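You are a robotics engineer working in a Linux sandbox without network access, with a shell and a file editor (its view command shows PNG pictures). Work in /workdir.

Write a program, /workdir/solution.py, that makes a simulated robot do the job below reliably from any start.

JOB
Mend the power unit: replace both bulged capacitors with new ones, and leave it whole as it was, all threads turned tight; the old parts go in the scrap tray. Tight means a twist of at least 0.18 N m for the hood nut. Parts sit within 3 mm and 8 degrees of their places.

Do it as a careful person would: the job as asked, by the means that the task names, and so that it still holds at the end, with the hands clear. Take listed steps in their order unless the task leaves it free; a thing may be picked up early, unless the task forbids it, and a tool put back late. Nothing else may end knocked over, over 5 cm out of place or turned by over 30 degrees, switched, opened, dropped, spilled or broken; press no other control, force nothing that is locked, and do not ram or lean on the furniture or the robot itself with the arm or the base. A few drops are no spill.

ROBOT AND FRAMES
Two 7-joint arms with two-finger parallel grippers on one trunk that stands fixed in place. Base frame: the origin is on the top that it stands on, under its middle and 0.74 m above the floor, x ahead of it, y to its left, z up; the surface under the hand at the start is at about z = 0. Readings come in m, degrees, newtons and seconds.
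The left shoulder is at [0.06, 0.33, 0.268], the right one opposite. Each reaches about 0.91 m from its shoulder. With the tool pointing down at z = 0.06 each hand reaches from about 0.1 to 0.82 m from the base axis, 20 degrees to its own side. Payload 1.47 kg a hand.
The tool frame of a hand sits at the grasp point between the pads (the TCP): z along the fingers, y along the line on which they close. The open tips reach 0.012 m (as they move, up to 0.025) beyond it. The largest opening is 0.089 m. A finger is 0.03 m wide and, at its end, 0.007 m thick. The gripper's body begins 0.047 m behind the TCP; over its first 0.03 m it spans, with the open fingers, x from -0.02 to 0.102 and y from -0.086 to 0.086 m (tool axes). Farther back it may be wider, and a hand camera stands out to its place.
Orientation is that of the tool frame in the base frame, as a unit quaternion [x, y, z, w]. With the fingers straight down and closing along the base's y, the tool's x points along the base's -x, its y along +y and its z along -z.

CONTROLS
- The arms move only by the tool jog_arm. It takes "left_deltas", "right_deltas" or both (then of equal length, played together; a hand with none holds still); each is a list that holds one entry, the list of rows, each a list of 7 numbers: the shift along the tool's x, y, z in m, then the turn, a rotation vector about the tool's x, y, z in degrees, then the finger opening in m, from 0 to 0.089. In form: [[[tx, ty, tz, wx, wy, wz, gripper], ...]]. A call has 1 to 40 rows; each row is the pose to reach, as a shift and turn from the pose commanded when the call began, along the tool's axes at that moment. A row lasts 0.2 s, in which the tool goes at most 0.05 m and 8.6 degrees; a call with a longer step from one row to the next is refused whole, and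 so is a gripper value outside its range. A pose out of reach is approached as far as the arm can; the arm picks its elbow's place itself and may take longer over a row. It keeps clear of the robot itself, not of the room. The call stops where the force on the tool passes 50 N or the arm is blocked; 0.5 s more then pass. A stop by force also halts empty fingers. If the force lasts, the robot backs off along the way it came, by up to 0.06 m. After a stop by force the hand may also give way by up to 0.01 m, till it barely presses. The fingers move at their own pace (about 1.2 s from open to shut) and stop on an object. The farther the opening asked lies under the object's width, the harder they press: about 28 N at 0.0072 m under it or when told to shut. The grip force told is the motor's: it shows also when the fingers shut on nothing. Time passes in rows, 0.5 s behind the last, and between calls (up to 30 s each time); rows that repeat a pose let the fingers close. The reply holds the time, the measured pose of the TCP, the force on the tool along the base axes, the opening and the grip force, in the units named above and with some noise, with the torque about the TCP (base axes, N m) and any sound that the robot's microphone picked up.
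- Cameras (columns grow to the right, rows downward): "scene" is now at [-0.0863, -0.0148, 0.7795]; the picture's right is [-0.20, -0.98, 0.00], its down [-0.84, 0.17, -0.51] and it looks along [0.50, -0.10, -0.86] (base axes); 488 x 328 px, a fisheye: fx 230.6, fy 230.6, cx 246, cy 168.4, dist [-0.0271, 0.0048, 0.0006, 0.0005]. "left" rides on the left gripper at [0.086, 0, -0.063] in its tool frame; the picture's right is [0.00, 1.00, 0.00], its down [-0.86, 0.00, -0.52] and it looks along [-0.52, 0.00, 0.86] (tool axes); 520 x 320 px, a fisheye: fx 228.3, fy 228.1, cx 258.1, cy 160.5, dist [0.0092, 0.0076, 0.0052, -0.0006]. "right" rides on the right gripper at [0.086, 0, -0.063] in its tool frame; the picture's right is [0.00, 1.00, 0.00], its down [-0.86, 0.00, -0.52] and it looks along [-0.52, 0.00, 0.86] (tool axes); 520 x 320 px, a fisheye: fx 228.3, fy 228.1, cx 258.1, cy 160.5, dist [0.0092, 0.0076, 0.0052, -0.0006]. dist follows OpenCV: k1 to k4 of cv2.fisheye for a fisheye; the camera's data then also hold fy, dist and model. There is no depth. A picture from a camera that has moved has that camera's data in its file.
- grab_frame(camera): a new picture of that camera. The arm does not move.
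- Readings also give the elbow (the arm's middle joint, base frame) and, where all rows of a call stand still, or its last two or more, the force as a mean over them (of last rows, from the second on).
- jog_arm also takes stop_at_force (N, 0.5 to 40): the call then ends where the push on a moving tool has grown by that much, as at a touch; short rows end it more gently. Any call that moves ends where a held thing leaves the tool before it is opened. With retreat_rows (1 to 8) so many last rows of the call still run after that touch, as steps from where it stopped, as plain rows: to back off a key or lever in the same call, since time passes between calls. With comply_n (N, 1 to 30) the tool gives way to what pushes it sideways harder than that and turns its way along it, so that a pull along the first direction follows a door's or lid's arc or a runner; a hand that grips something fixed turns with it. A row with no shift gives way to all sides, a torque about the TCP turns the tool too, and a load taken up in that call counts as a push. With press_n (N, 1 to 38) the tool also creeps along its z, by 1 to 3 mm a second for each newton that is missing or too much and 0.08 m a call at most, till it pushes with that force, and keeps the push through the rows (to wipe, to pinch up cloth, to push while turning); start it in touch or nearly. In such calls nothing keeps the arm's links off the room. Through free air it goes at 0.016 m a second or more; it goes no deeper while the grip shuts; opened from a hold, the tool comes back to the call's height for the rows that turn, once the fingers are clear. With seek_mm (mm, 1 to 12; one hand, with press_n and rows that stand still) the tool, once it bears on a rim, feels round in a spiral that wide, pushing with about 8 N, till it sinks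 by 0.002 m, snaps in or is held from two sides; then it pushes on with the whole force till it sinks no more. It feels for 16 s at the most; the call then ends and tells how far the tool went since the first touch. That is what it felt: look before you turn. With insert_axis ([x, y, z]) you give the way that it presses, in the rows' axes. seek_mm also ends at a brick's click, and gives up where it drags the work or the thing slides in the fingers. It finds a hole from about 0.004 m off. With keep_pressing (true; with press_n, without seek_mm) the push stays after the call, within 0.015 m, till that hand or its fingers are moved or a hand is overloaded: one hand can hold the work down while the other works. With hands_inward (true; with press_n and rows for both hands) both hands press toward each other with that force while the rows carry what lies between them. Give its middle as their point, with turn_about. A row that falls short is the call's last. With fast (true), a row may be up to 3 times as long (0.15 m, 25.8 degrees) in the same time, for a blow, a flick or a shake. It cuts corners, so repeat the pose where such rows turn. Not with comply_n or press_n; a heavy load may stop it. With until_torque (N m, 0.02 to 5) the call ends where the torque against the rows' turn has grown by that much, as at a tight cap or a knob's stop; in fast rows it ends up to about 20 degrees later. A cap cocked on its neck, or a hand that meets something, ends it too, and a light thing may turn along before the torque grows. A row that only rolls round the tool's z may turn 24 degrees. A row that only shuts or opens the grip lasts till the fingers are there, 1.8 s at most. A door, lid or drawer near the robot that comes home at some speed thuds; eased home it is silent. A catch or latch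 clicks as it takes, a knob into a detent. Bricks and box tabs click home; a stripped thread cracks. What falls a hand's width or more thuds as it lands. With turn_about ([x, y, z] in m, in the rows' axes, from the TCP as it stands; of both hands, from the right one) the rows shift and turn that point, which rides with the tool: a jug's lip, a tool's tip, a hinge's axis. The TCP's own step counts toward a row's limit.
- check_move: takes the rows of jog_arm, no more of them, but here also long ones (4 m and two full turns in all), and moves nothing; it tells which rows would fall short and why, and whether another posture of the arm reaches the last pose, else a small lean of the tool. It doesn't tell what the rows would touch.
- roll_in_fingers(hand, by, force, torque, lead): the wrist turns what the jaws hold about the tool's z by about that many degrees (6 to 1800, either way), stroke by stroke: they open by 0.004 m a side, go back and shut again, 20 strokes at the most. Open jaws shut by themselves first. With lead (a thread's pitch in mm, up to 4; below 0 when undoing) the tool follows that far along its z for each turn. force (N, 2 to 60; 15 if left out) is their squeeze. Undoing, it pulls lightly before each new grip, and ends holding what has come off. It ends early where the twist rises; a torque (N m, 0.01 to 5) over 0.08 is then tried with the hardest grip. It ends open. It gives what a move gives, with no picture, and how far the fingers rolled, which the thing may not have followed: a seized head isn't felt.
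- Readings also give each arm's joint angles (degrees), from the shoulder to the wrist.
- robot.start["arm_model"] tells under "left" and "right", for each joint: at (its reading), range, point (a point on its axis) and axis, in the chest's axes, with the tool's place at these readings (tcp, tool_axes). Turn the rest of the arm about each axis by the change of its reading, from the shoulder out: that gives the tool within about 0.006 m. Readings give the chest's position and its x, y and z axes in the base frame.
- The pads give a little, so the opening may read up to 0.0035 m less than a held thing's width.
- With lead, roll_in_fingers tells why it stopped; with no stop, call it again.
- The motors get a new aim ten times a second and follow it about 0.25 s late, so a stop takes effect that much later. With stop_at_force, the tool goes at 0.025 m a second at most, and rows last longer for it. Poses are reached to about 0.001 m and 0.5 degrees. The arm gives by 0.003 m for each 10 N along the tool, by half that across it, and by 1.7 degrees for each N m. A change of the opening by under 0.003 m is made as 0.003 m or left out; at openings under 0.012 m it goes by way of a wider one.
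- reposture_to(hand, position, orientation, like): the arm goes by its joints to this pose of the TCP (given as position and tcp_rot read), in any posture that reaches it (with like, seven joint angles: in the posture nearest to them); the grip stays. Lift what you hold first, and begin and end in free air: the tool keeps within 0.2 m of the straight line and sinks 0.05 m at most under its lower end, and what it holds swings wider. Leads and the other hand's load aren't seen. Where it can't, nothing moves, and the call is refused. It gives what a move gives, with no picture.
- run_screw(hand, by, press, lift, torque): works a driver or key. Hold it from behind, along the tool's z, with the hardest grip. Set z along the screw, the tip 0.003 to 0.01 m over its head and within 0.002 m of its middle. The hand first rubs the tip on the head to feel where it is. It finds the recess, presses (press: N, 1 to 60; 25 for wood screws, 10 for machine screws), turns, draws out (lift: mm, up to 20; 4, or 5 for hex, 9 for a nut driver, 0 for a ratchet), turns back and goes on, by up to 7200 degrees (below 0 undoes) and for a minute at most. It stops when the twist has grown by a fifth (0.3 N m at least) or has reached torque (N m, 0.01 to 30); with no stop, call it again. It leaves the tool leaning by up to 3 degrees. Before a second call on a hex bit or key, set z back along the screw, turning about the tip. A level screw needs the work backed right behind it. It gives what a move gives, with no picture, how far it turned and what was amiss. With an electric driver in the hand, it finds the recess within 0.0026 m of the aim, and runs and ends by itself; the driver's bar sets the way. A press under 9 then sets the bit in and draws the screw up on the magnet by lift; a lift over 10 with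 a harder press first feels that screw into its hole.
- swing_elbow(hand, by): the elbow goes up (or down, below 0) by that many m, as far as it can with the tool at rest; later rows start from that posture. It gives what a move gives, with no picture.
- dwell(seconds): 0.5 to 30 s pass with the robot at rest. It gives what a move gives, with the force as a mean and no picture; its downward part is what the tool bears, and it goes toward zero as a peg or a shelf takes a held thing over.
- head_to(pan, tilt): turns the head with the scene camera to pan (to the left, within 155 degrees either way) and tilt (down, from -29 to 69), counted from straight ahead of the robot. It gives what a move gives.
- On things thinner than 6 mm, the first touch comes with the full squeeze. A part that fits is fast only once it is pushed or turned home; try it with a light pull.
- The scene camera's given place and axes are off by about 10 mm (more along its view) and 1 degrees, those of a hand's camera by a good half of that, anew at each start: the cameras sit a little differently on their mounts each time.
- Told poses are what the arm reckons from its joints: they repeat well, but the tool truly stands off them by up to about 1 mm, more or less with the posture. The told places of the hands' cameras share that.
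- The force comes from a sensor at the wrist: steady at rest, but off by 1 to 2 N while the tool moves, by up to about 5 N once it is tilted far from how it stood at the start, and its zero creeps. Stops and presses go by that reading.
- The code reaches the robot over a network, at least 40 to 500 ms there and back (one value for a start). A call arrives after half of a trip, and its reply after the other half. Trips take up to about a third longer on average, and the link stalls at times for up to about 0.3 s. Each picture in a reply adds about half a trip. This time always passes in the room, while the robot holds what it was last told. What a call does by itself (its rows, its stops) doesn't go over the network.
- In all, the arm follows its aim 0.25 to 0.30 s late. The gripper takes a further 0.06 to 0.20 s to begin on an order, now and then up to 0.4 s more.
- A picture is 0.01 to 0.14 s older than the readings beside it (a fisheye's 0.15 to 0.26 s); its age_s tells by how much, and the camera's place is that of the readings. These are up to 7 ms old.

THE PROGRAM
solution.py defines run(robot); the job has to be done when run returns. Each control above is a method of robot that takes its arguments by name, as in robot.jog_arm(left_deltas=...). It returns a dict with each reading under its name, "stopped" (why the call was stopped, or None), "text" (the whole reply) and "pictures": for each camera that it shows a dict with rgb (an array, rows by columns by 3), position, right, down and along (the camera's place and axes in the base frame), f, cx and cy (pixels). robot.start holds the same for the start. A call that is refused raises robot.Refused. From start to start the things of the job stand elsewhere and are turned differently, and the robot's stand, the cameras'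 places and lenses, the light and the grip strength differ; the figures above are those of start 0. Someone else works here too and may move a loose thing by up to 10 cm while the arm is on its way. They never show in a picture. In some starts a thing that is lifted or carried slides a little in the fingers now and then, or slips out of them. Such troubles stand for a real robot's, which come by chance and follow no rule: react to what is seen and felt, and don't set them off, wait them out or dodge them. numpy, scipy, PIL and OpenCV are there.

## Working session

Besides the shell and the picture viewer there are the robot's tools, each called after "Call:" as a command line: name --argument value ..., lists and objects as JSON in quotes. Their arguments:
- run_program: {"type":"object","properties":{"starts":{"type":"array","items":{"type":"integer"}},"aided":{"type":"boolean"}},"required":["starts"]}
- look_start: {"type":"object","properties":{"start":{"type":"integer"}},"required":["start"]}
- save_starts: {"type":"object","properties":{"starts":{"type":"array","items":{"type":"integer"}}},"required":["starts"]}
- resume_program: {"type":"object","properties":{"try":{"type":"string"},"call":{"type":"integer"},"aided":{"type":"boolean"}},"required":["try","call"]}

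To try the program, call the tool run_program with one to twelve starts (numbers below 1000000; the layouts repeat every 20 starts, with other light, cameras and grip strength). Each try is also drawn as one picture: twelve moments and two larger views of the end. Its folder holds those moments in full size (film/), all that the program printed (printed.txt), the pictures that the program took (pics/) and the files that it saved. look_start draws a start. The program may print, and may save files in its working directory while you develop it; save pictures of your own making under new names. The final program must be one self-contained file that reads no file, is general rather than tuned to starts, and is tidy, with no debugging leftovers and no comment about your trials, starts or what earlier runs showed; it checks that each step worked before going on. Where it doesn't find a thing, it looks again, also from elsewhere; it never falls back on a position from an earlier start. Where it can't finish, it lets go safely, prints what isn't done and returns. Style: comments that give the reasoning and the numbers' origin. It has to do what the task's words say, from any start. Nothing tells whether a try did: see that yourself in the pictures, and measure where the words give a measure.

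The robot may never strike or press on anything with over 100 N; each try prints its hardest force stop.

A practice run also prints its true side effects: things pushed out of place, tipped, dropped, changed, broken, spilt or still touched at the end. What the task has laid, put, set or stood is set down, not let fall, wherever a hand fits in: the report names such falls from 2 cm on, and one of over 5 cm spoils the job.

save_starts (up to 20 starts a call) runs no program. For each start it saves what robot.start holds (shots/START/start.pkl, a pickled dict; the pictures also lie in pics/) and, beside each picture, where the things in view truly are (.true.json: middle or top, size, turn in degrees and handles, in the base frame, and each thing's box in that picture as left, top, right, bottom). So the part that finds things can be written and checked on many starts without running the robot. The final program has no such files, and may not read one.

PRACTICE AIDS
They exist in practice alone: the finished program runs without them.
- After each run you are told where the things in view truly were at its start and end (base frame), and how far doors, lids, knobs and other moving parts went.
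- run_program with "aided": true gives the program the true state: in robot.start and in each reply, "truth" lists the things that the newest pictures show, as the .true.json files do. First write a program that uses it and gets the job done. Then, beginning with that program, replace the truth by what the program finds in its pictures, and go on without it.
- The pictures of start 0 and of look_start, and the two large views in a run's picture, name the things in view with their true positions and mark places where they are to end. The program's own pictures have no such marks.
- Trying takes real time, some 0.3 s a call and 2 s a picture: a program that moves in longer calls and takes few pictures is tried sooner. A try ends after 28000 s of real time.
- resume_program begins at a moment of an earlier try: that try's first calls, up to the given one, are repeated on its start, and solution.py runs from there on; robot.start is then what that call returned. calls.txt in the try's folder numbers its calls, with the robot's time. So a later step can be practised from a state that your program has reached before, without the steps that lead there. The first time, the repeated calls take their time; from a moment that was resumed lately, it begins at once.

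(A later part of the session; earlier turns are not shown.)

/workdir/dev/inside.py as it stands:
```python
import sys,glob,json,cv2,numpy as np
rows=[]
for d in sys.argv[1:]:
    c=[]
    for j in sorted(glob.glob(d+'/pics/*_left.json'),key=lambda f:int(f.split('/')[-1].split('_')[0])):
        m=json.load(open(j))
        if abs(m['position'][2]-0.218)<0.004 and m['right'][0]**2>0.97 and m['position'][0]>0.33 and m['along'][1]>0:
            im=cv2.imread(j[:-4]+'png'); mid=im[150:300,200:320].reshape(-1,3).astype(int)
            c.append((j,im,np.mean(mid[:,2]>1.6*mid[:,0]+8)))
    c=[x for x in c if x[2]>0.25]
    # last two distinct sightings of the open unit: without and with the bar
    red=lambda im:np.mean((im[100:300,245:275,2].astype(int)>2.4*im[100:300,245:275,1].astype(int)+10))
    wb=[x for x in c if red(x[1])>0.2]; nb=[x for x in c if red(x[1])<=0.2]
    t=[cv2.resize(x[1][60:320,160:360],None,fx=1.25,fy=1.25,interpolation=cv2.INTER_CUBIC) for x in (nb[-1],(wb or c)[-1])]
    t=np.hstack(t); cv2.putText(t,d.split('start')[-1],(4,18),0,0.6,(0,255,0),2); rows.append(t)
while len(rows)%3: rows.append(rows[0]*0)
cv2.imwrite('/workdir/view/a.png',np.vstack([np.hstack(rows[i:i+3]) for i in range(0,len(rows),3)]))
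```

Call:
run_program --starts '[247,248,249,250,251,252,253,254,255,256,260,281]'

```text
start 247: the program ran to its end; ended at 1136 s after 462 calls; force stops 0; side effects: none; picture: runs/047_start247/film.png
truly, at the start (base frame, m): vented hood middle [0.399, 0.1, 0.062], turned -90.0 degrees; capacitor middle [0.271, -0.136, 0.02], turned -20.0 degrees; capacitor middle [0.321, -0.182, 0.041], turned -105.0 degrees; hood nut middle [0.399, 0.198, 0.083], turned -90.0 degrees; hood nut middle [0.399, 0.002, 0.083], turned -90.0 degrees; scrap top [0.422, -0.155, 0.012], turned 174.0 degrees; scrap tray middle [0.422, -0.155, 0.02], turned 174.0 degrees; power unit middle [0.399, 0.1, 0.05], turned -90.0 degrees; power job board middle [0.474, 0.1, 0.012], turned -90.0 degrees; power unit leaflet middle [0.635, 0.1, 0.141], turned -90.0 degrees
truly, at the end (base frame, m): vented hood middle [0.398, 0.1, 0.062], turned -90.0 degrees; hood nut middle [0.397, 0.198, 0.083], turned 49.0 degrees; hood nut middle [0.398, 0.002, 0.083], turned 59.0 degrees; bulged capacitor middle [0.449, -0.145, 0.024], turned 177.0 degrees; bulged capacitor middle [0.396, -0.149, 0.024], turned 1.0 degrees; scrap top [0.422, -0.155, 0.012], turned 174.0 degrees; power unit middle [0.398, 0.1, 0.05], turned -89.0 degrees; power job board middle [0.474, 0.1, 0.012], turned -90.0 degrees; power unit leaflet middle [0.635, 0.1, 0.141], turned -90.0 degrees; scrap tray middle [0.422, -0.155, 0.02], turned 174.0 degrees; pocket torch middle [0.085, -0.585, 0.048], turned -86.0 degrees; screen cloth middle [0.293, -0.686, 0.02], its own corners [[0.177, -0.641, 0.001], [0.224, -0.76, 0.001], [0.358, -0.703, 0.001], [0.304, -0.585, 0.001]], 20% lying open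; valve carton middle [0.015, -0.585, 0.038], turned -86.0 degrees; caddy leaflet middle [0.529, -0.55, 0.133], turned -90.0 degrees
install cap: the capacitor does not sit in the fingers as it should
Done: both capacitors are replaced, the old ones are in the tray and the nuts are tight.

start 248: the program ran to its end; ended at 964 s after 434 calls; force stops 0; side effects: none; picture: runs/047_start248/film.png
truly, at the start (base frame, m): vented hood middle [0.349, 0.15, 0.062], turned -90.0 degrees; capacitor middle [0.195, 0.076, 0.02], turned -119.0 degrees; capacitor middle [0.279, -0.21, 0.02], turned 146.0 degrees; hood nut middle [0.349, 0.248, 0.083], turned -90.0 degrees; hood nut middle [0.349, 0.052, 0.083], turned -90.0 degrees; scrap top [0.375, -0.102, 0.012], turned -26.0 degrees; power unit leaflet middle [0.585, 0.15, 0.141], turned -90.0 degrees; scrap tray middle [0.375, -0.102, 0.02], turned -26.0 degrees; power unit middle [0.349, 0.15, 0.05], turned -90.0 degrees; power job board middle [0.424, 0.15, 0.012], turned -90.0 degrees
truly, at the end (base frame, m): vented hood middle [0.349, 0.151, 0.062], turned -90.0 degrees; hood nut middle [0.348, 0.249, 0.083], turned 42.0 degrees; hood nut middle [0.349, 0.053, 0.083], turned 63.0 degrees; bulged capacitor middle [0.403, -0.103, 0.024], turned 154.0 degrees; bulged capacitor middle [0.357, -0.077, 0.024], turned -28.0 degrees; scrap top [0.375, -0.102, 0.012], turned -26.0 degrees; power unit middle [0.348, 0.151, 0.05], turned -90.0 degrees; power job board middle [0.424, 0.15, 0.012], turned -90.0 degrees; power unit leaflet middle [0.585, 0.15, 0.141], turned -90.0 degrees; scrap tray middle [0.375, -0.102, 0.02], turned -26.0 degrees; screen cloth middle [0.243, -0.636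, 0.02], its own corners [[0.127, -0.591, 0.001], [0.174, -0.71, 0.001], [0.308, -0.653, 0.001], [0.254, -0.535, 0.001]], 20% lying open; pocket torch middle [0.035, -0.535, 0.048], turned -86.0 degrees; caddy leaflet middle [0.479, -0.5, 0.133], turned -90.0 degrees; valve carton middle [-0.035, -0.535, 0.038], turned -86.0 degrees
Done: both capacitors are replaced, the old ones are in the tray and the nuts are tight.

start 249: the program ran to its end; ended at 994 s after 430 calls; force stops 0; side effects: none; picture: runs/047_start249/film.png
truly, at the start (base frame, m): vented hood middle [0.349, 0.1, 0.062], turned -90.0 degrees; capacitor middle [0.179, -0.098, 0.02], turned -95.0 degrees; capacitor middle [0.269, -0.16, 0.041], turned -90.0 degrees; hood nut middle [0.349, 0.198, 0.083], turned -90.0 degrees; hood nut middle [0.349, 0.002, 0.083], turned -90.0 degrees; scrap top [0.374, -0.172, 0.012], turned -23.0 degrees; power unit middle [0.349, 0.1, 0.05], turned -90.0 degrees; scrap tray middle [0.374, -0.172, 0.02], turned -23.0 degrees; power unit leaflet middle [0.585, 0.1, 0.141], turned -90.0 degrees; power job board middle [0.424, 0.1, 0.012], turned -90.0 degrees
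truly, at the end (base frame, m): vented hood middle [0.35, 0.1, 0.062], turned -90.0 degrees; hood nut middle [0.349, 0.198, 0.083], turned 25.0 degrees; hood nut middle [0.348, 0.002, 0.083], turned -34.0 degrees; bulged capacitor middle [0.408, -0.174, 0.024], turned -25.0 degrees; bulged capacitor middle [0.349, -0.169, 0.024], turned -26.0 degrees; scrap top [0.374, -0.172, 0.012], turned -23.0 degrees; power unit middle [0.349, 0.1, 0.05], turned -90.0 degrees; power job board middle [0.424, 0.1, 0.012], turned -90.0 degrees; power unit leaflet middle [0.585, 0.1, 0.141], turned -90.0 degrees; scrap tray middle [0.374, -0.172, 0.02], turned -23.0 degrees; screen cloth middle [0.243, -0.686, 0.02], its own corners [[0.127, -0.641, 0.001], [0.174, -0.76, 0.001], [0.308, -0.703, 0.001], [0.254, -0.585, 0.001]], 20% lying open; pocket torch middle [0.035, -0.585, 0.048], turned -86.0 degrees; caddy leaflet middle [0.479, -0.55, 0.133], turned -90.0 degrees; valve carton middle [-0.035, -0.585, 0.038], turned -86.0 degrees
put back: the part slipped out of the fingers
Done: both capacitors are replaced, the old ones are in the tray and the nuts are tight.

start 250: the program ran to its end; ended at 939 s after 400 calls; force stops 0; side effects: none; picture: runs/047_start250/film.png
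truly, at the start (base frame, m): vented hood middle [0.399, 0.1, 0.062], turned -90.0 degrees; capacitor middle [0.266, -0.068, 0.02], turned -110.0 degrees; capacitor middle [0.319, -0.16, 0.041], turned -90.0 degrees; hood nut middle [0.399, 0.198, 0.083], turned -90.0 degrees; hood nut middle [0.399, 0.002, 0.083], turned -90.0 degrees; scrap top [0.434, -0.135, 0.012], turned -90.0 degrees; scrap tray middle [0.434, -0.135, 0.02], turned -90.0 degrees; power unit middle [0.399, 0.1, 0.05], turned -90.0 degrees; power unit leaflet middle [0.635, 0.1, 0.141], turned -90.0 degrees; power job board middle [0.474, 0.1, 0.012], turned -90.0 degrees
truly, at the end (base frame, m): vented hood middle [0.399, 0.1, 0.062], turned -90.0 degrees; hood nut middle [0.398, 0.198, 0.083], turned -49.0 degrees; hood nut middle [0.399, 0.002, 0.083], turned 60.0 degrees; bulged capacitor middle [0.42, -0.166, 0.024], turned -90.0 degrees; bulged capacitor middle [0.428, -0.109, 0.024], turned -89.0 degrees; scrap top [0.434, -0.135, 0.012], turned -90.0 degrees; power unit middle [0.398, 0.1, 0.05], turned -90.0 degrees; power job board middle [0.474, 0.1, 0.012], turned -90.0 degrees; scrap tray middle [0.434, -0.135, 0.02], turned -90.0 degrees; power unit leaflet middle [0.635, 0.1, 0.141], turned -90.0 degrees; pocket torch middle [0.085, -0.585, 0.048], turned -86.0 degrees; screen cloth middle [0.293, -0.686, 0.02], its own corners [[0.177, -0.641, 0.001], [0.224, -0.76, 0.001], [0.358, -0.703, 0.001], [0.304, -0.585, 0.001]], 20% lying open; valve carton middle [0.015, -0.585, 0.038], turned -86.0 degrees; caddy leaflet middle [0.529, -0.55, 0.133], turned -90.0 degrees
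Done: both capacitors are replaced, the old ones are in the tray and the nuts are tight.

start 251: the program ran to its end; ended at 1170 s after 559 calls; force stops 0; side effects: none; picture: runs/047_start251/film.png
truly, at the start (base frame, m): vented hood middle [0.399, 0.1, 0.062], turned -90.0 degrees; capacitor middle [0.267, 0.104, 0.02], turned 158.0 degrees; capacitor middle [0.363, -0.245, 0.02], turned 63.0 degrees; hood nut middle [0.399, 0.198, 0.083], turned -90.0 degrees; hood nut middle [0.399, 0.002, 0.083], turned -90.0 degrees; scrap top [0.434, -0.135, 0.012], turned -90.0 degrees; power unit middle [0.399, 0.1, 0.05], turned -90.0 degrees; scrap tray middle [0.434, -0.135, 0.02], turned -90.0 degrees; power job board middle [0.474, 0.1, 0.012], turned -90.0 degrees; power unit leaflet middle [0.635, 0.1, 0.141], turned -90.0 degrees
truly, at the end (base frame, m): vented hood middle [0.397, 0.101, 0.062], turned -90.0 degrees; hood nut middle [0.397, 0.198, 0.083], turned -22.0 degrees; hood nut middle [0.398, 0.002, 0.083], turned 58.0 degrees; bulged capacitor middle [0.421, -0.166, 0.024], turned -90.0 degrees; bulged capacitor middle [0.423, -0.109, 0.024], turned -90.0 degrees; scrap top [0.434, -0.135, 0.012], turned -90.0 degrees; power unit middle [0.398, 0.1, 0.05], turned -90.0 degrees; power job board middle [0.474, 0.1, 0.012], turned -90.0 degrees; scrap tray middle [0.434, -0.135, 0.02], turned -90.0 degrees; power unit leaflet middle [0.635, 0.1, 0.141], turned -90.0 degrees; pocket torch middle [0.085, -0.585, 0.048], turned -86.0 degrees; screen cloth middle [0.293, -0.686, 0.02], its own corners [[0.177, -0.641, 0.001], [0.224, -0.76, 0.001], [0.358, -0.703, 0.001], [0.304, -0.585, 0.001]], 20% lying open;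 valve carton middle [0.015, -0.585, 0.038], turned -86.0 degrees; caddy leaflet middle [0.529, -0.55, 0.133], turned -90.0 degrees
put back: the left nut is no longer where it was seen
Done: both capacitors are replaced, the old ones are in the tray and the nuts are tight.

start 252: the program ran to its end; ended at 943 s after 468 calls; force stops 0; side effects: none; picture: runs/047_start252/film.png
truly, at the start (base frame, m): vented hood middle [0.349, 0.15, 0.062], turned -90.0 degrees; capacitor middle [0.211, 0.068, 0.02], turned -158.0 degrees; capacitor middle [0.269, -0.11, 0.041], turned -90.0 degrees; hood nut middle [0.349, 0.248, 0.083], turned -90.0 degrees; hood nut middle [0.349, 0.052, 0.083], turned -90.0 degrees; scrap top [0.384, -0.085, 0.012], turned -90.0 degrees; scrap tray middle [0.384, -0.085, 0.02], turned -90.0 degrees; power unit leaflet middle [0.585, 0.15, 0.141], turned -90.0 degrees; power unit middle [0.349, 0.15, 0.05], turned -90.0 degrees; power job board middle [0.424, 0.15, 0.012], turned -90.0 degrees
truly, at the end (base frame, m): vented hood middle [0.349, 0.151, 0.062], turned -90.0 degrees; hood nut middle [0.348, 0.249, 0.083], turned -70.0 degrees; hood nut middle [0.348, 0.053, 0.083], turned 58.0 degrees; bulged capacitor middle [0.372, -0.116, 0.024], turned -89.0 degrees; bulged capacitor middle [0.373, -0.056, 0.024], turned -90.0 degrees; scrap top [0.384, -0.085, 0.012], turned -90.0 degrees; power unit middle [0.348, 0.151, 0.05], turned -90.0 degrees; power job board middle [0.424, 0.15, 0.012], turned -90.0 degrees; scrap tray middle [0.384, -0.085, 0.02], turned -90.0 degrees; power unit leaflet middle [0.585, 0.15, 0.141], turned -90.0 degrees; screen cloth middle [0.243, -0.636, 0.02],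 its own corners [[0.127, -0.591, 0.001], [0.174, -0.71, 0.001], [0.308, -0.653, 0.001], [0.254, -0.535, 0.001]], 20% lying open; pocket torch middle [0.035, -0.535, 0.048], turned -86.0 degrees; caddy leaflet middle [0.479, -0.5, 0.133], turned -90.0 degrees; valve carton middle [-0.035, -0.535, 0.038], turned -86.0 degrees
install cap: the capacitor cannot be stood in the holder
Done: both capacitors are replaced, the old ones are in the tray and the nuts are tight.

start 253: the program ran to its end; ended at 892 s after 449 calls; force stops 0; side effects: none; picture: runs/047_start253/film.png
truly, at the start (base frame, m): vented hood middle [0.399, 0.1, 0.062], turned -90.0 degrees; capacitor middle [0.231, -0.034, 0.02], turned 22.0 degrees; capacitor middle [0.339, -0.237, 0.02], turned 91.0 degrees; hood nut middle [0.399, 0.198, 0.083], turned -90.0 degrees; hood nut middle [0.399, 0.002, 0.083], turned -90.0 degrees; scrap top [0.434, -0.135, 0.012], turned -90.0 degrees; power unit middle [0.399, 0.1, 0.05], turned -90.0 degrees; scrap tray middle [0.434, -0.135, 0.02], turned -90.0 degrees; power job board middle [0.474, 0.1, 0.012], turned -90.0 degrees; power unit leaflet middle [0.635, 0.1, 0.141], turned -90.0 degrees
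truly, at the end (base frame, m): vented hood middle [0.4, 0.1, 0.062], turned -90.0 degrees; hood nut middle [0.398, 0.198, 0.083], turned 47.0 degrees; hood nut middle [0.399, 0.002, 0.083], turned 62.0 degrees; bulged capacitor middle [0.421, -0.168, 0.024], turned -90.0 degrees; bulged capacitor middle [0.43, -0.11, 0.024], turned -87.0 degrees; scrap top [0.434, -0.135, 0.012], turned -90.0 degrees; power unit middle [0.399, 0.1, 0.05], turned -90.0 degrees; power job board middle [0.474, 0.1, 0.012], turned -90.0 degrees; scrap tray middle [0.434, -0.135, 0.02], turned -90.0 degrees; power unit leaflet middle [0.635, 0.1, 0.141], turned -90.0 degrees; pocket torch middle [0.085, -0.585, 0.048], turned -86.0 degrees; screen cloth middle [0.293, -0.686, 0.02], its own corners [[0.177, -0.641, 0.001], [0.224, -0.76, 0.001], [0.358, -0.703, 0.001], [0.304, -0.585, 0.001]], 20% lying open; valve carton middle [0.015, -0.585, 0.038], turned -86.0 degrees; caddy leaflet middle [0.529, -0.55, 0.133], turned -90.0 degrees
install cap: the capacitor is no longer where it was seen
Done: both capacitors are replaced, the old ones are in the tray and the nuts are tight.

start 254: the program ran to its end; ended at 975 s after 401 calls; force stops 0; side effects: none; picture: runs/047_start254/film.png
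truly, at the start (base frame, m): vented hood middle [0.399, 0.15, 0.062], turned -90.0 degrees; capacitor middle [0.249, -0.009, 0.02], turned 59.0 degrees; capacitor middle [0.319, -0.11, 0.041], turned -90.0 degrees; hood nut middle [0.399, 0.248, 0.083], turned -90.0 degrees; hood nut middle [0.399, 0.052, 0.083], turned -90.0 degrees; scrap top [0.434, -0.085, 0.012], turned -90.0 degrees; power unit middle [0.399, 0.15, 0.05], turned -90.0 degrees; scrap tray middle [0.434, -0.085, 0.02], turned -90.0 degrees; power job board middle [0.474, 0.15, 0.012], turned -90.0 degrees; power unit leaflet middle [0.635, 0.15, 0.141], turned -90.0 degrees
truly, at the end (base frame, m): vented hood middle [0.398, 0.15, 0.062], turned -90.0 degrees; hood nut middle [0.398, 0.248, 0.083], turned -56.0 degrees; hood nut middle [0.398, 0.052, 0.083], turned 60.0 degrees; bulged capacitor middle [0.422, -0.111, 0.024], turned 90.0 degrees; bulged capacitor middle [0.43, -0.055, 0.024], turned 90.0 degrees; scrap top [0.434, -0.085, 0.012], turned -90.0 degrees; power unit middle [0.398, 0.15, 0.05], turned -90.0 degrees; power job board middle [0.474, 0.15, 0.012], turned -90.0 degrees; scrap tray middle [0.434, -0.085, 0.02], turned -90.0 degrees; power unit leaflet middle [0.635, 0.15, 0.141], turned -90.0 degrees; pocket torch middle [0.085, -0.535, 0.048], turned -86.0 degrees; screen cloth middle [0.293, -0.636, 0.02], its own corners [[0.177, -0.591, 0.001], [0.224, -0.71, 0.001], [0.358, -0.653, 0.001], [0.304, -0.535, 0.001]], 20% lying open; valve carton middle [0.015, -0.535, 0.038], turned -86.0 degrees; caddy leaflet middle [0.529, -0.5, 0.133], turned -90.0 degrees
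Done: both capacitors are replaced, the old ones are in the tray and the nuts are tight.

start 255: the program ran to its end; ended at 964 s after 483 calls; force stops 0; side effects: none; picture: runs/047_start255/film.png
truly, at the start (base frame, m): vented hood middle [0.399, 0.1, 0.062], turned -90.0 degrees; capacitor middle [0.282, -0.115, 0.02], turned 5.0 degrees; capacitor middle [0.357, -0.21, 0.02], turned -52.0 degrees; hood nut middle [0.399, 0.198, 0.083], turned -90.0 degrees; hood nut middle [0.399, 0.002, 0.083], turned -90.0 degrees; scrap top [0.434, -0.135, 0.012], turned -90.0 degrees; power unit middle [0.399, 0.1, 0.05], turned -90.0 degrees; power job board middle [0.474, 0.1, 0.012], turned -90.0 degrees; power unit leaflet middle [0.635, 0.1, 0.141], turned -90.0 degrees; scrap tray middle [0.434, -0.135, 0.02], turned -90.0 degrees
truly, at the end (base frame, m): vented hood middle [0.399, 0.101, 0.062], turned -90.0 degrees; hood nut middle [0.398, 0.198, 0.083], turned 60.0 degrees; hood nut middle [0.399, 0.002, 0.083], turned -151.0 degrees; bulged capacitor middle [0.422, -0.161, 0.024], turned 89.0 degrees; bulged capacitor middle [0.433, -0.104, 0.024], turned 89.0 degrees; scrap top [0.434, -0.135, 0.012], turned -90.0 degrees; power unit middle [0.398, 0.1, 0.05], turned -90.0 degrees; power job board middle [0.474, 0.1, 0.012], turned -90.0 degrees; scrap tray middle [0.434, -0.135, 0.02], turned -90.0 degrees; power unit leaflet middle [0.635, 0.1, 0.141], turned -90.0 degrees; pocket torch middle [0.085, -0.585, 0.048], turned -86.0 degrees; screen cloth middle [0.293, -0.686, 0.02], its own corners [[0.177, -0.641, 0.001], [0.224, -0.76, 0.001], [0.358, -0.703, 0.001], [0.304, -0.585, 0.001]], 20% lying open; valve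 carton middle [0.015, -0.585, 0.038], turned -86.0 degrees; caddy leaflet middle [0.529, -0.55, 0.133], turned -90.0 degrees
take off: the part slipped out of the fingers
Done: both capacitors are replaced, the old ones are in the tray and the nuts are tight.

start 256: the program ran to its end; ended at 976 s after 489 calls; force stops 0; side effects: none; picture: runs/047_start256/film.png
truly, at the start (base frame, m): vented hood middle [0.399, 0.2, 0.062], turned -90.0 degrees; capacitor middle [0.299, 0.068, 0.02], turned 95.0 degrees; capacitor middle [0.351, -0.129, 0.02], turned 142.0 degrees; hood nut middle [0.399, 0.298, 0.083], turned -90.0 degrees; hood nut middle [0.399, 0.102, 0.083], turned -90.0 degrees; scrap top [0.434, -0.035, 0.012], turned -90.0 degrees; scrap tray middle [0.434, -0.035, 0.02], turned -90.0 degrees; power unit leaflet middle [0.635, 0.2, 0.141], turned -90.0 degrees; power unit middle [0.399, 0.2, 0.05], turned -90.0 degrees; power job board middle [0.474, 0.2, 0.012], turned -90.0 degrees
truly, at the end (base frame, m): vented hood middle [0.399, 0.2, 0.062], turned -89.0 degrees; hood nut middle [0.397, 0.298, 0.083], turned 33.0 degrees; hood nut middle [0.398, 0.102, 0.083], turned 56.0 degrees; bulged capacitor middle [0.422, -0.06, 0.024], turned 84.0 degrees; bulged capacitor middle [0.429, -0.005, 0.024], turned 86.0 degrees; scrap top [0.434, -0.035, 0.012], turned -90.0 degrees; power unit middle [0.398, 0.2, 0.05], turned -90.0 degrees; power job board middle [0.474, 0.2, 0.012], turned -90.0 degrees; scrap tray middle [0.434, -0.035, 0.02], turned -90.0 degrees; power unit leaflet middle [0.635, 0.2, 0.141], turned -90.0 degrees; screen cloth middle [0.293, -0.586, 0.02], its own corners [[0.177, -0.541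, 0.001], [0.224, -0.66, 0.001], [0.358, -0.603, 0.001], [0.305, -0.485, 0.001]], 20% lying open; pocket torch middle [0.085, -0.485, 0.048], turned -86.0 degrees; valve carton middle [0.015, -0.485, 0.038], turned -86.0 degrees
put back: the fingers closed on 0.000 m instead of 0.026 m
Done: both capacitors are replaced, the old ones are in the tray and the nuts are tight.

start 260: the program ran to its end; ended at 1041 s after 504 calls; force stops 0; side effects: none; picture: runs/047_start260/film.png
truly, at the start (base frame, m): vented hood middle [0.399, 0.1, 0.062], turned -90.0 degrees; capacitor middle [0.278, -0.143, 0.02], turned 4.0 degrees; capacitor middle [0.319, -0.16, 0.041], turned -90.0 degrees; hood nut middle [0.399, 0.198, 0.083], turned -90.0 degrees; hood nut middle [0.399, 0.002, 0.083], turned -90.0 degrees; scrap top [0.405, -0.168, 0.012], turned 96.0 degrees; scrap tray middle [0.405, -0.168, 0.02], turned 96.0 degrees; power unit middle [0.399, 0.1, 0.05], turned -90.0 degrees; power job board middle [0.474, 0.1, 0.012], turned -90.0 degrees; power unit leaflet middle [0.635, 0.1, 0.141], turned -90.0 degrees
truly, at the end (base frame, m): vented hood middle [0.4, 0.101, 0.062], turned -90.0 degrees; hood nut middle [0.399, 0.199, 0.083], turned 48.0 degrees; hood nut middle [0.399, 0.003, 0.083], turned 112.0 degrees; bulged capacitor middle [0.396, -0.2, 0.024], turned -80.0 degrees; bulged capacitor middle [0.406, -0.133, 0.024], turned 94.0 degrees; scrap top [0.405, -0.168, 0.012], turned 96.0 degrees; power unit middle [0.399, 0.101, 0.05], turned -90.0 degrees; power job board middle [0.474, 0.1, 0.012], turned -90.0 degrees; power unit leaflet middle [0.635, 0.1, 0.141], turned -90.0 degrees; scrap tray middle [0.405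, -0.168, 0.02], turned 96.0 degrees; pocket torch middle [0.085, -0.585, 0.048], turned -86.0 degrees; screen cloth middle [0.293, -0.686, 0.02], its own corners [[0.177, -0.641, 0.001], [0.224, -0.76, 0.001], [0.358, -0.703, 0.001], [0.304, -0.585, 0.001]], 20% lying open; valve carton middle [0.015, -0.585, 0.038], turned -86.0 degrees; caddy leaflet middle [0.529, -0.55, 0.133], turned -90.0 degrees
take off: the part slipped out of the fingers
take off: the part slipped out of the fingers
put back: the part slipped out of the fingers
put back: the part slipped out of the fingers
Done: both capacitors are replaced, the old ones are in the tray and the nuts are tight.

start 281: the program ran to its end; ended at 876 s after 415 calls; force stops 0; side effects: none; picture: runs/047_start281/film.png
truly, at the start (base frame, m): vented hood middle [0.399, 0.05, 0.062], turned -90.0 degrees; capacitor middle [0.269, -0.13, 0.02], turned -45.0 degrees; capacitor middle [0.319, -0.21, 0.041], turned -90.0 degrees; hood nut middle [0.399, 0.148, 0.083], turned -90.0 degrees; hood nut middle [0.399, -0.048, 0.083], turned -90.0 degrees; scrap top [0.397, -0.24, 0.012], turned -95.0 degrees; power unit middle [0.399, 0.05, 0.05], turned -90.0 degrees; power unit leaflet middle [0.635, 0.05, 0.141], turned -90.0 degrees; power job board middle [0.474, 0.05, 0.012], turned -90.0 degrees; scrap tray middle [0.397, -0.24, 0.02], turned -95.0 degrees
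truly, at the end (base frame, m): vented hood middle [0.399, 0.051, 0.062], turned -90.0 degrees; hood nut middle [0.399, 0.148, 0.083], turned 55.0 degrees; hood nut middle [0.399, -0.048, 0.083], turned 62.0 degrees; bulged capacitor middle [0.382, -0.27, 0.024], turned -95.0 degrees; bulged capacitor middle [0.39, -0.207, 0.024], turned 85.0 degrees; scrap top [0.397, -0.24, 0.012], turned -95.0 degrees; power unit middle [0.399, 0.05, 0.05], turned -90.0 degrees; power job board middle [0.474, 0.05, 0.012], turned -90.0 degrees; power unit leaflet middle [0.635, 0.05, 0.141], turned -90.0 degrees; scrap tray middle [0.397, -0.24, 0.02], turned -95.0 degrees; pocket torch middle [0.085, -0.635, 0.048], turned -86.0 degrees; valve carton middle [0.015, -0.635, 0.038], turned -86.0 degrees; screen cloth middle [0.293, -0.736, 0.02], its own corners [[0.177, -0.691, 0.001], [0.224, -0.81, 0.001], [0.358, -0.753, 0.001], [0.304, -0.635, 0.001]], 20% lying open; caddy leaflet middle [0.529, -0.6, 0.133], turned -90.0 degrees
take off: the part slipped out of the fingers
put back: the fingers closed on 0.000 m instead of 0.016 m
put back: the part slipped out of the fingers
Done: both capacitors are replaced, the old ones are in the tray and the nuts are tight.
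```

```bash
cd /workdir; cmp solution.py final_v5.py && echo same; rm view/a.png; python3 dev/inside.py runs/047_start{247,248,249,250,251,252,253,254,255,256,260,281} && ls -l view/a.png; grep -c slipped runs/047_*/printed.txt
```

```text
same
-rw-r--r-- 1 agent agent 2874903 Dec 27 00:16 view/a.png
runs/047_start247/printed.txt:0
runs/047_start248/printed.txt:0
runs/047_start249/printed.txt:1
runs/047_start250/printed.txt:0
runs/047_start251/printed.txt:0
runs/047_start252/printed.txt:0
runs/047_start253/printed.txt:0
runs/047_start254/printed.txt:0
runs/047_start255/printed.txt:1
runs/047_start256/printed.txt:0
runs/047_start260/printed.txt:4
runs/047_start281/printed.txt:2
```

View /workdir/view/a.png

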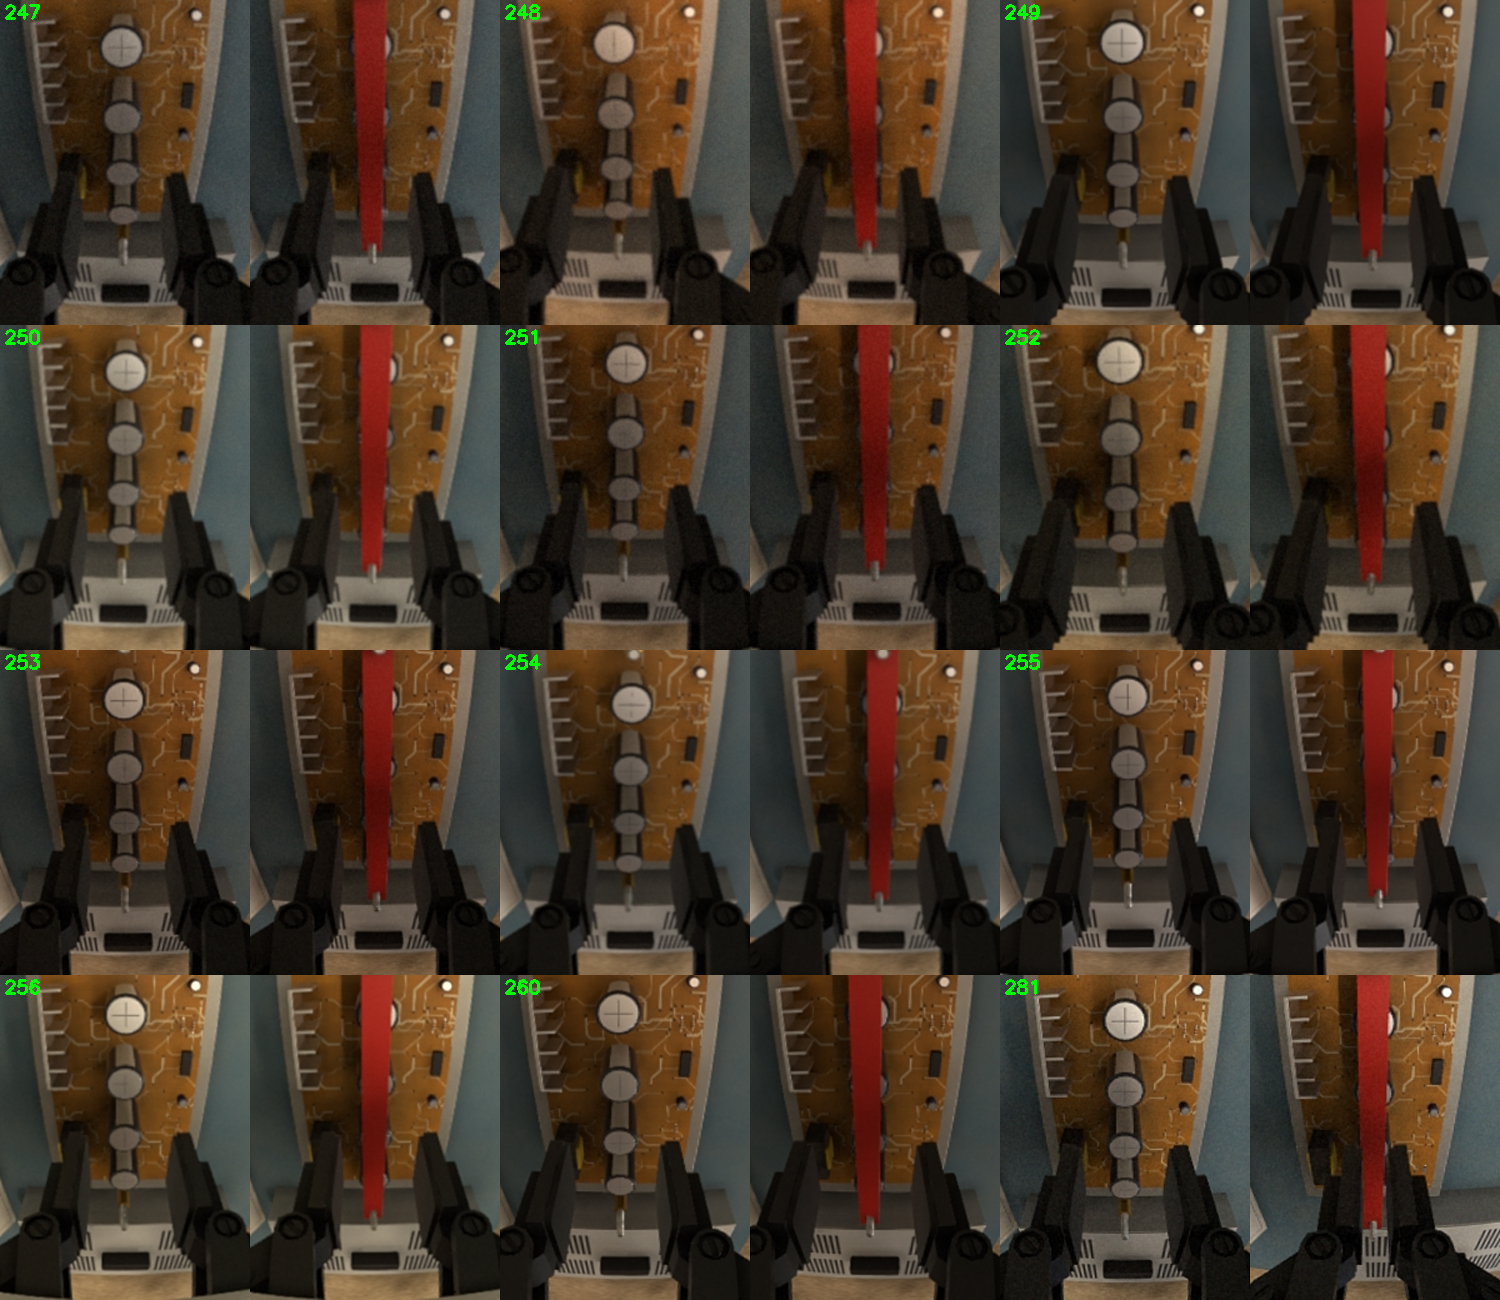

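View /workdir/runs/047_start260/film.png

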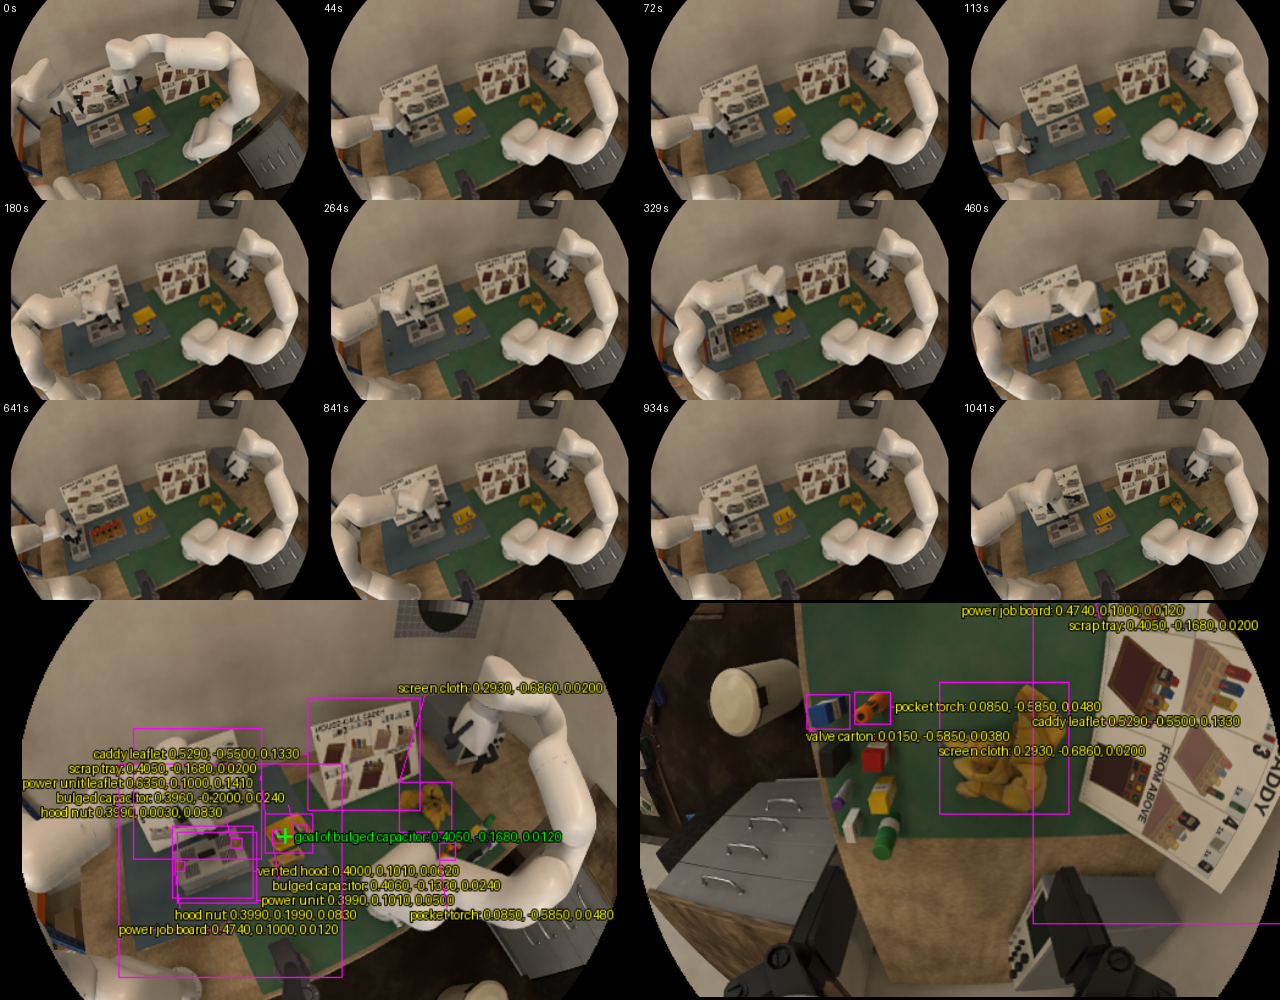

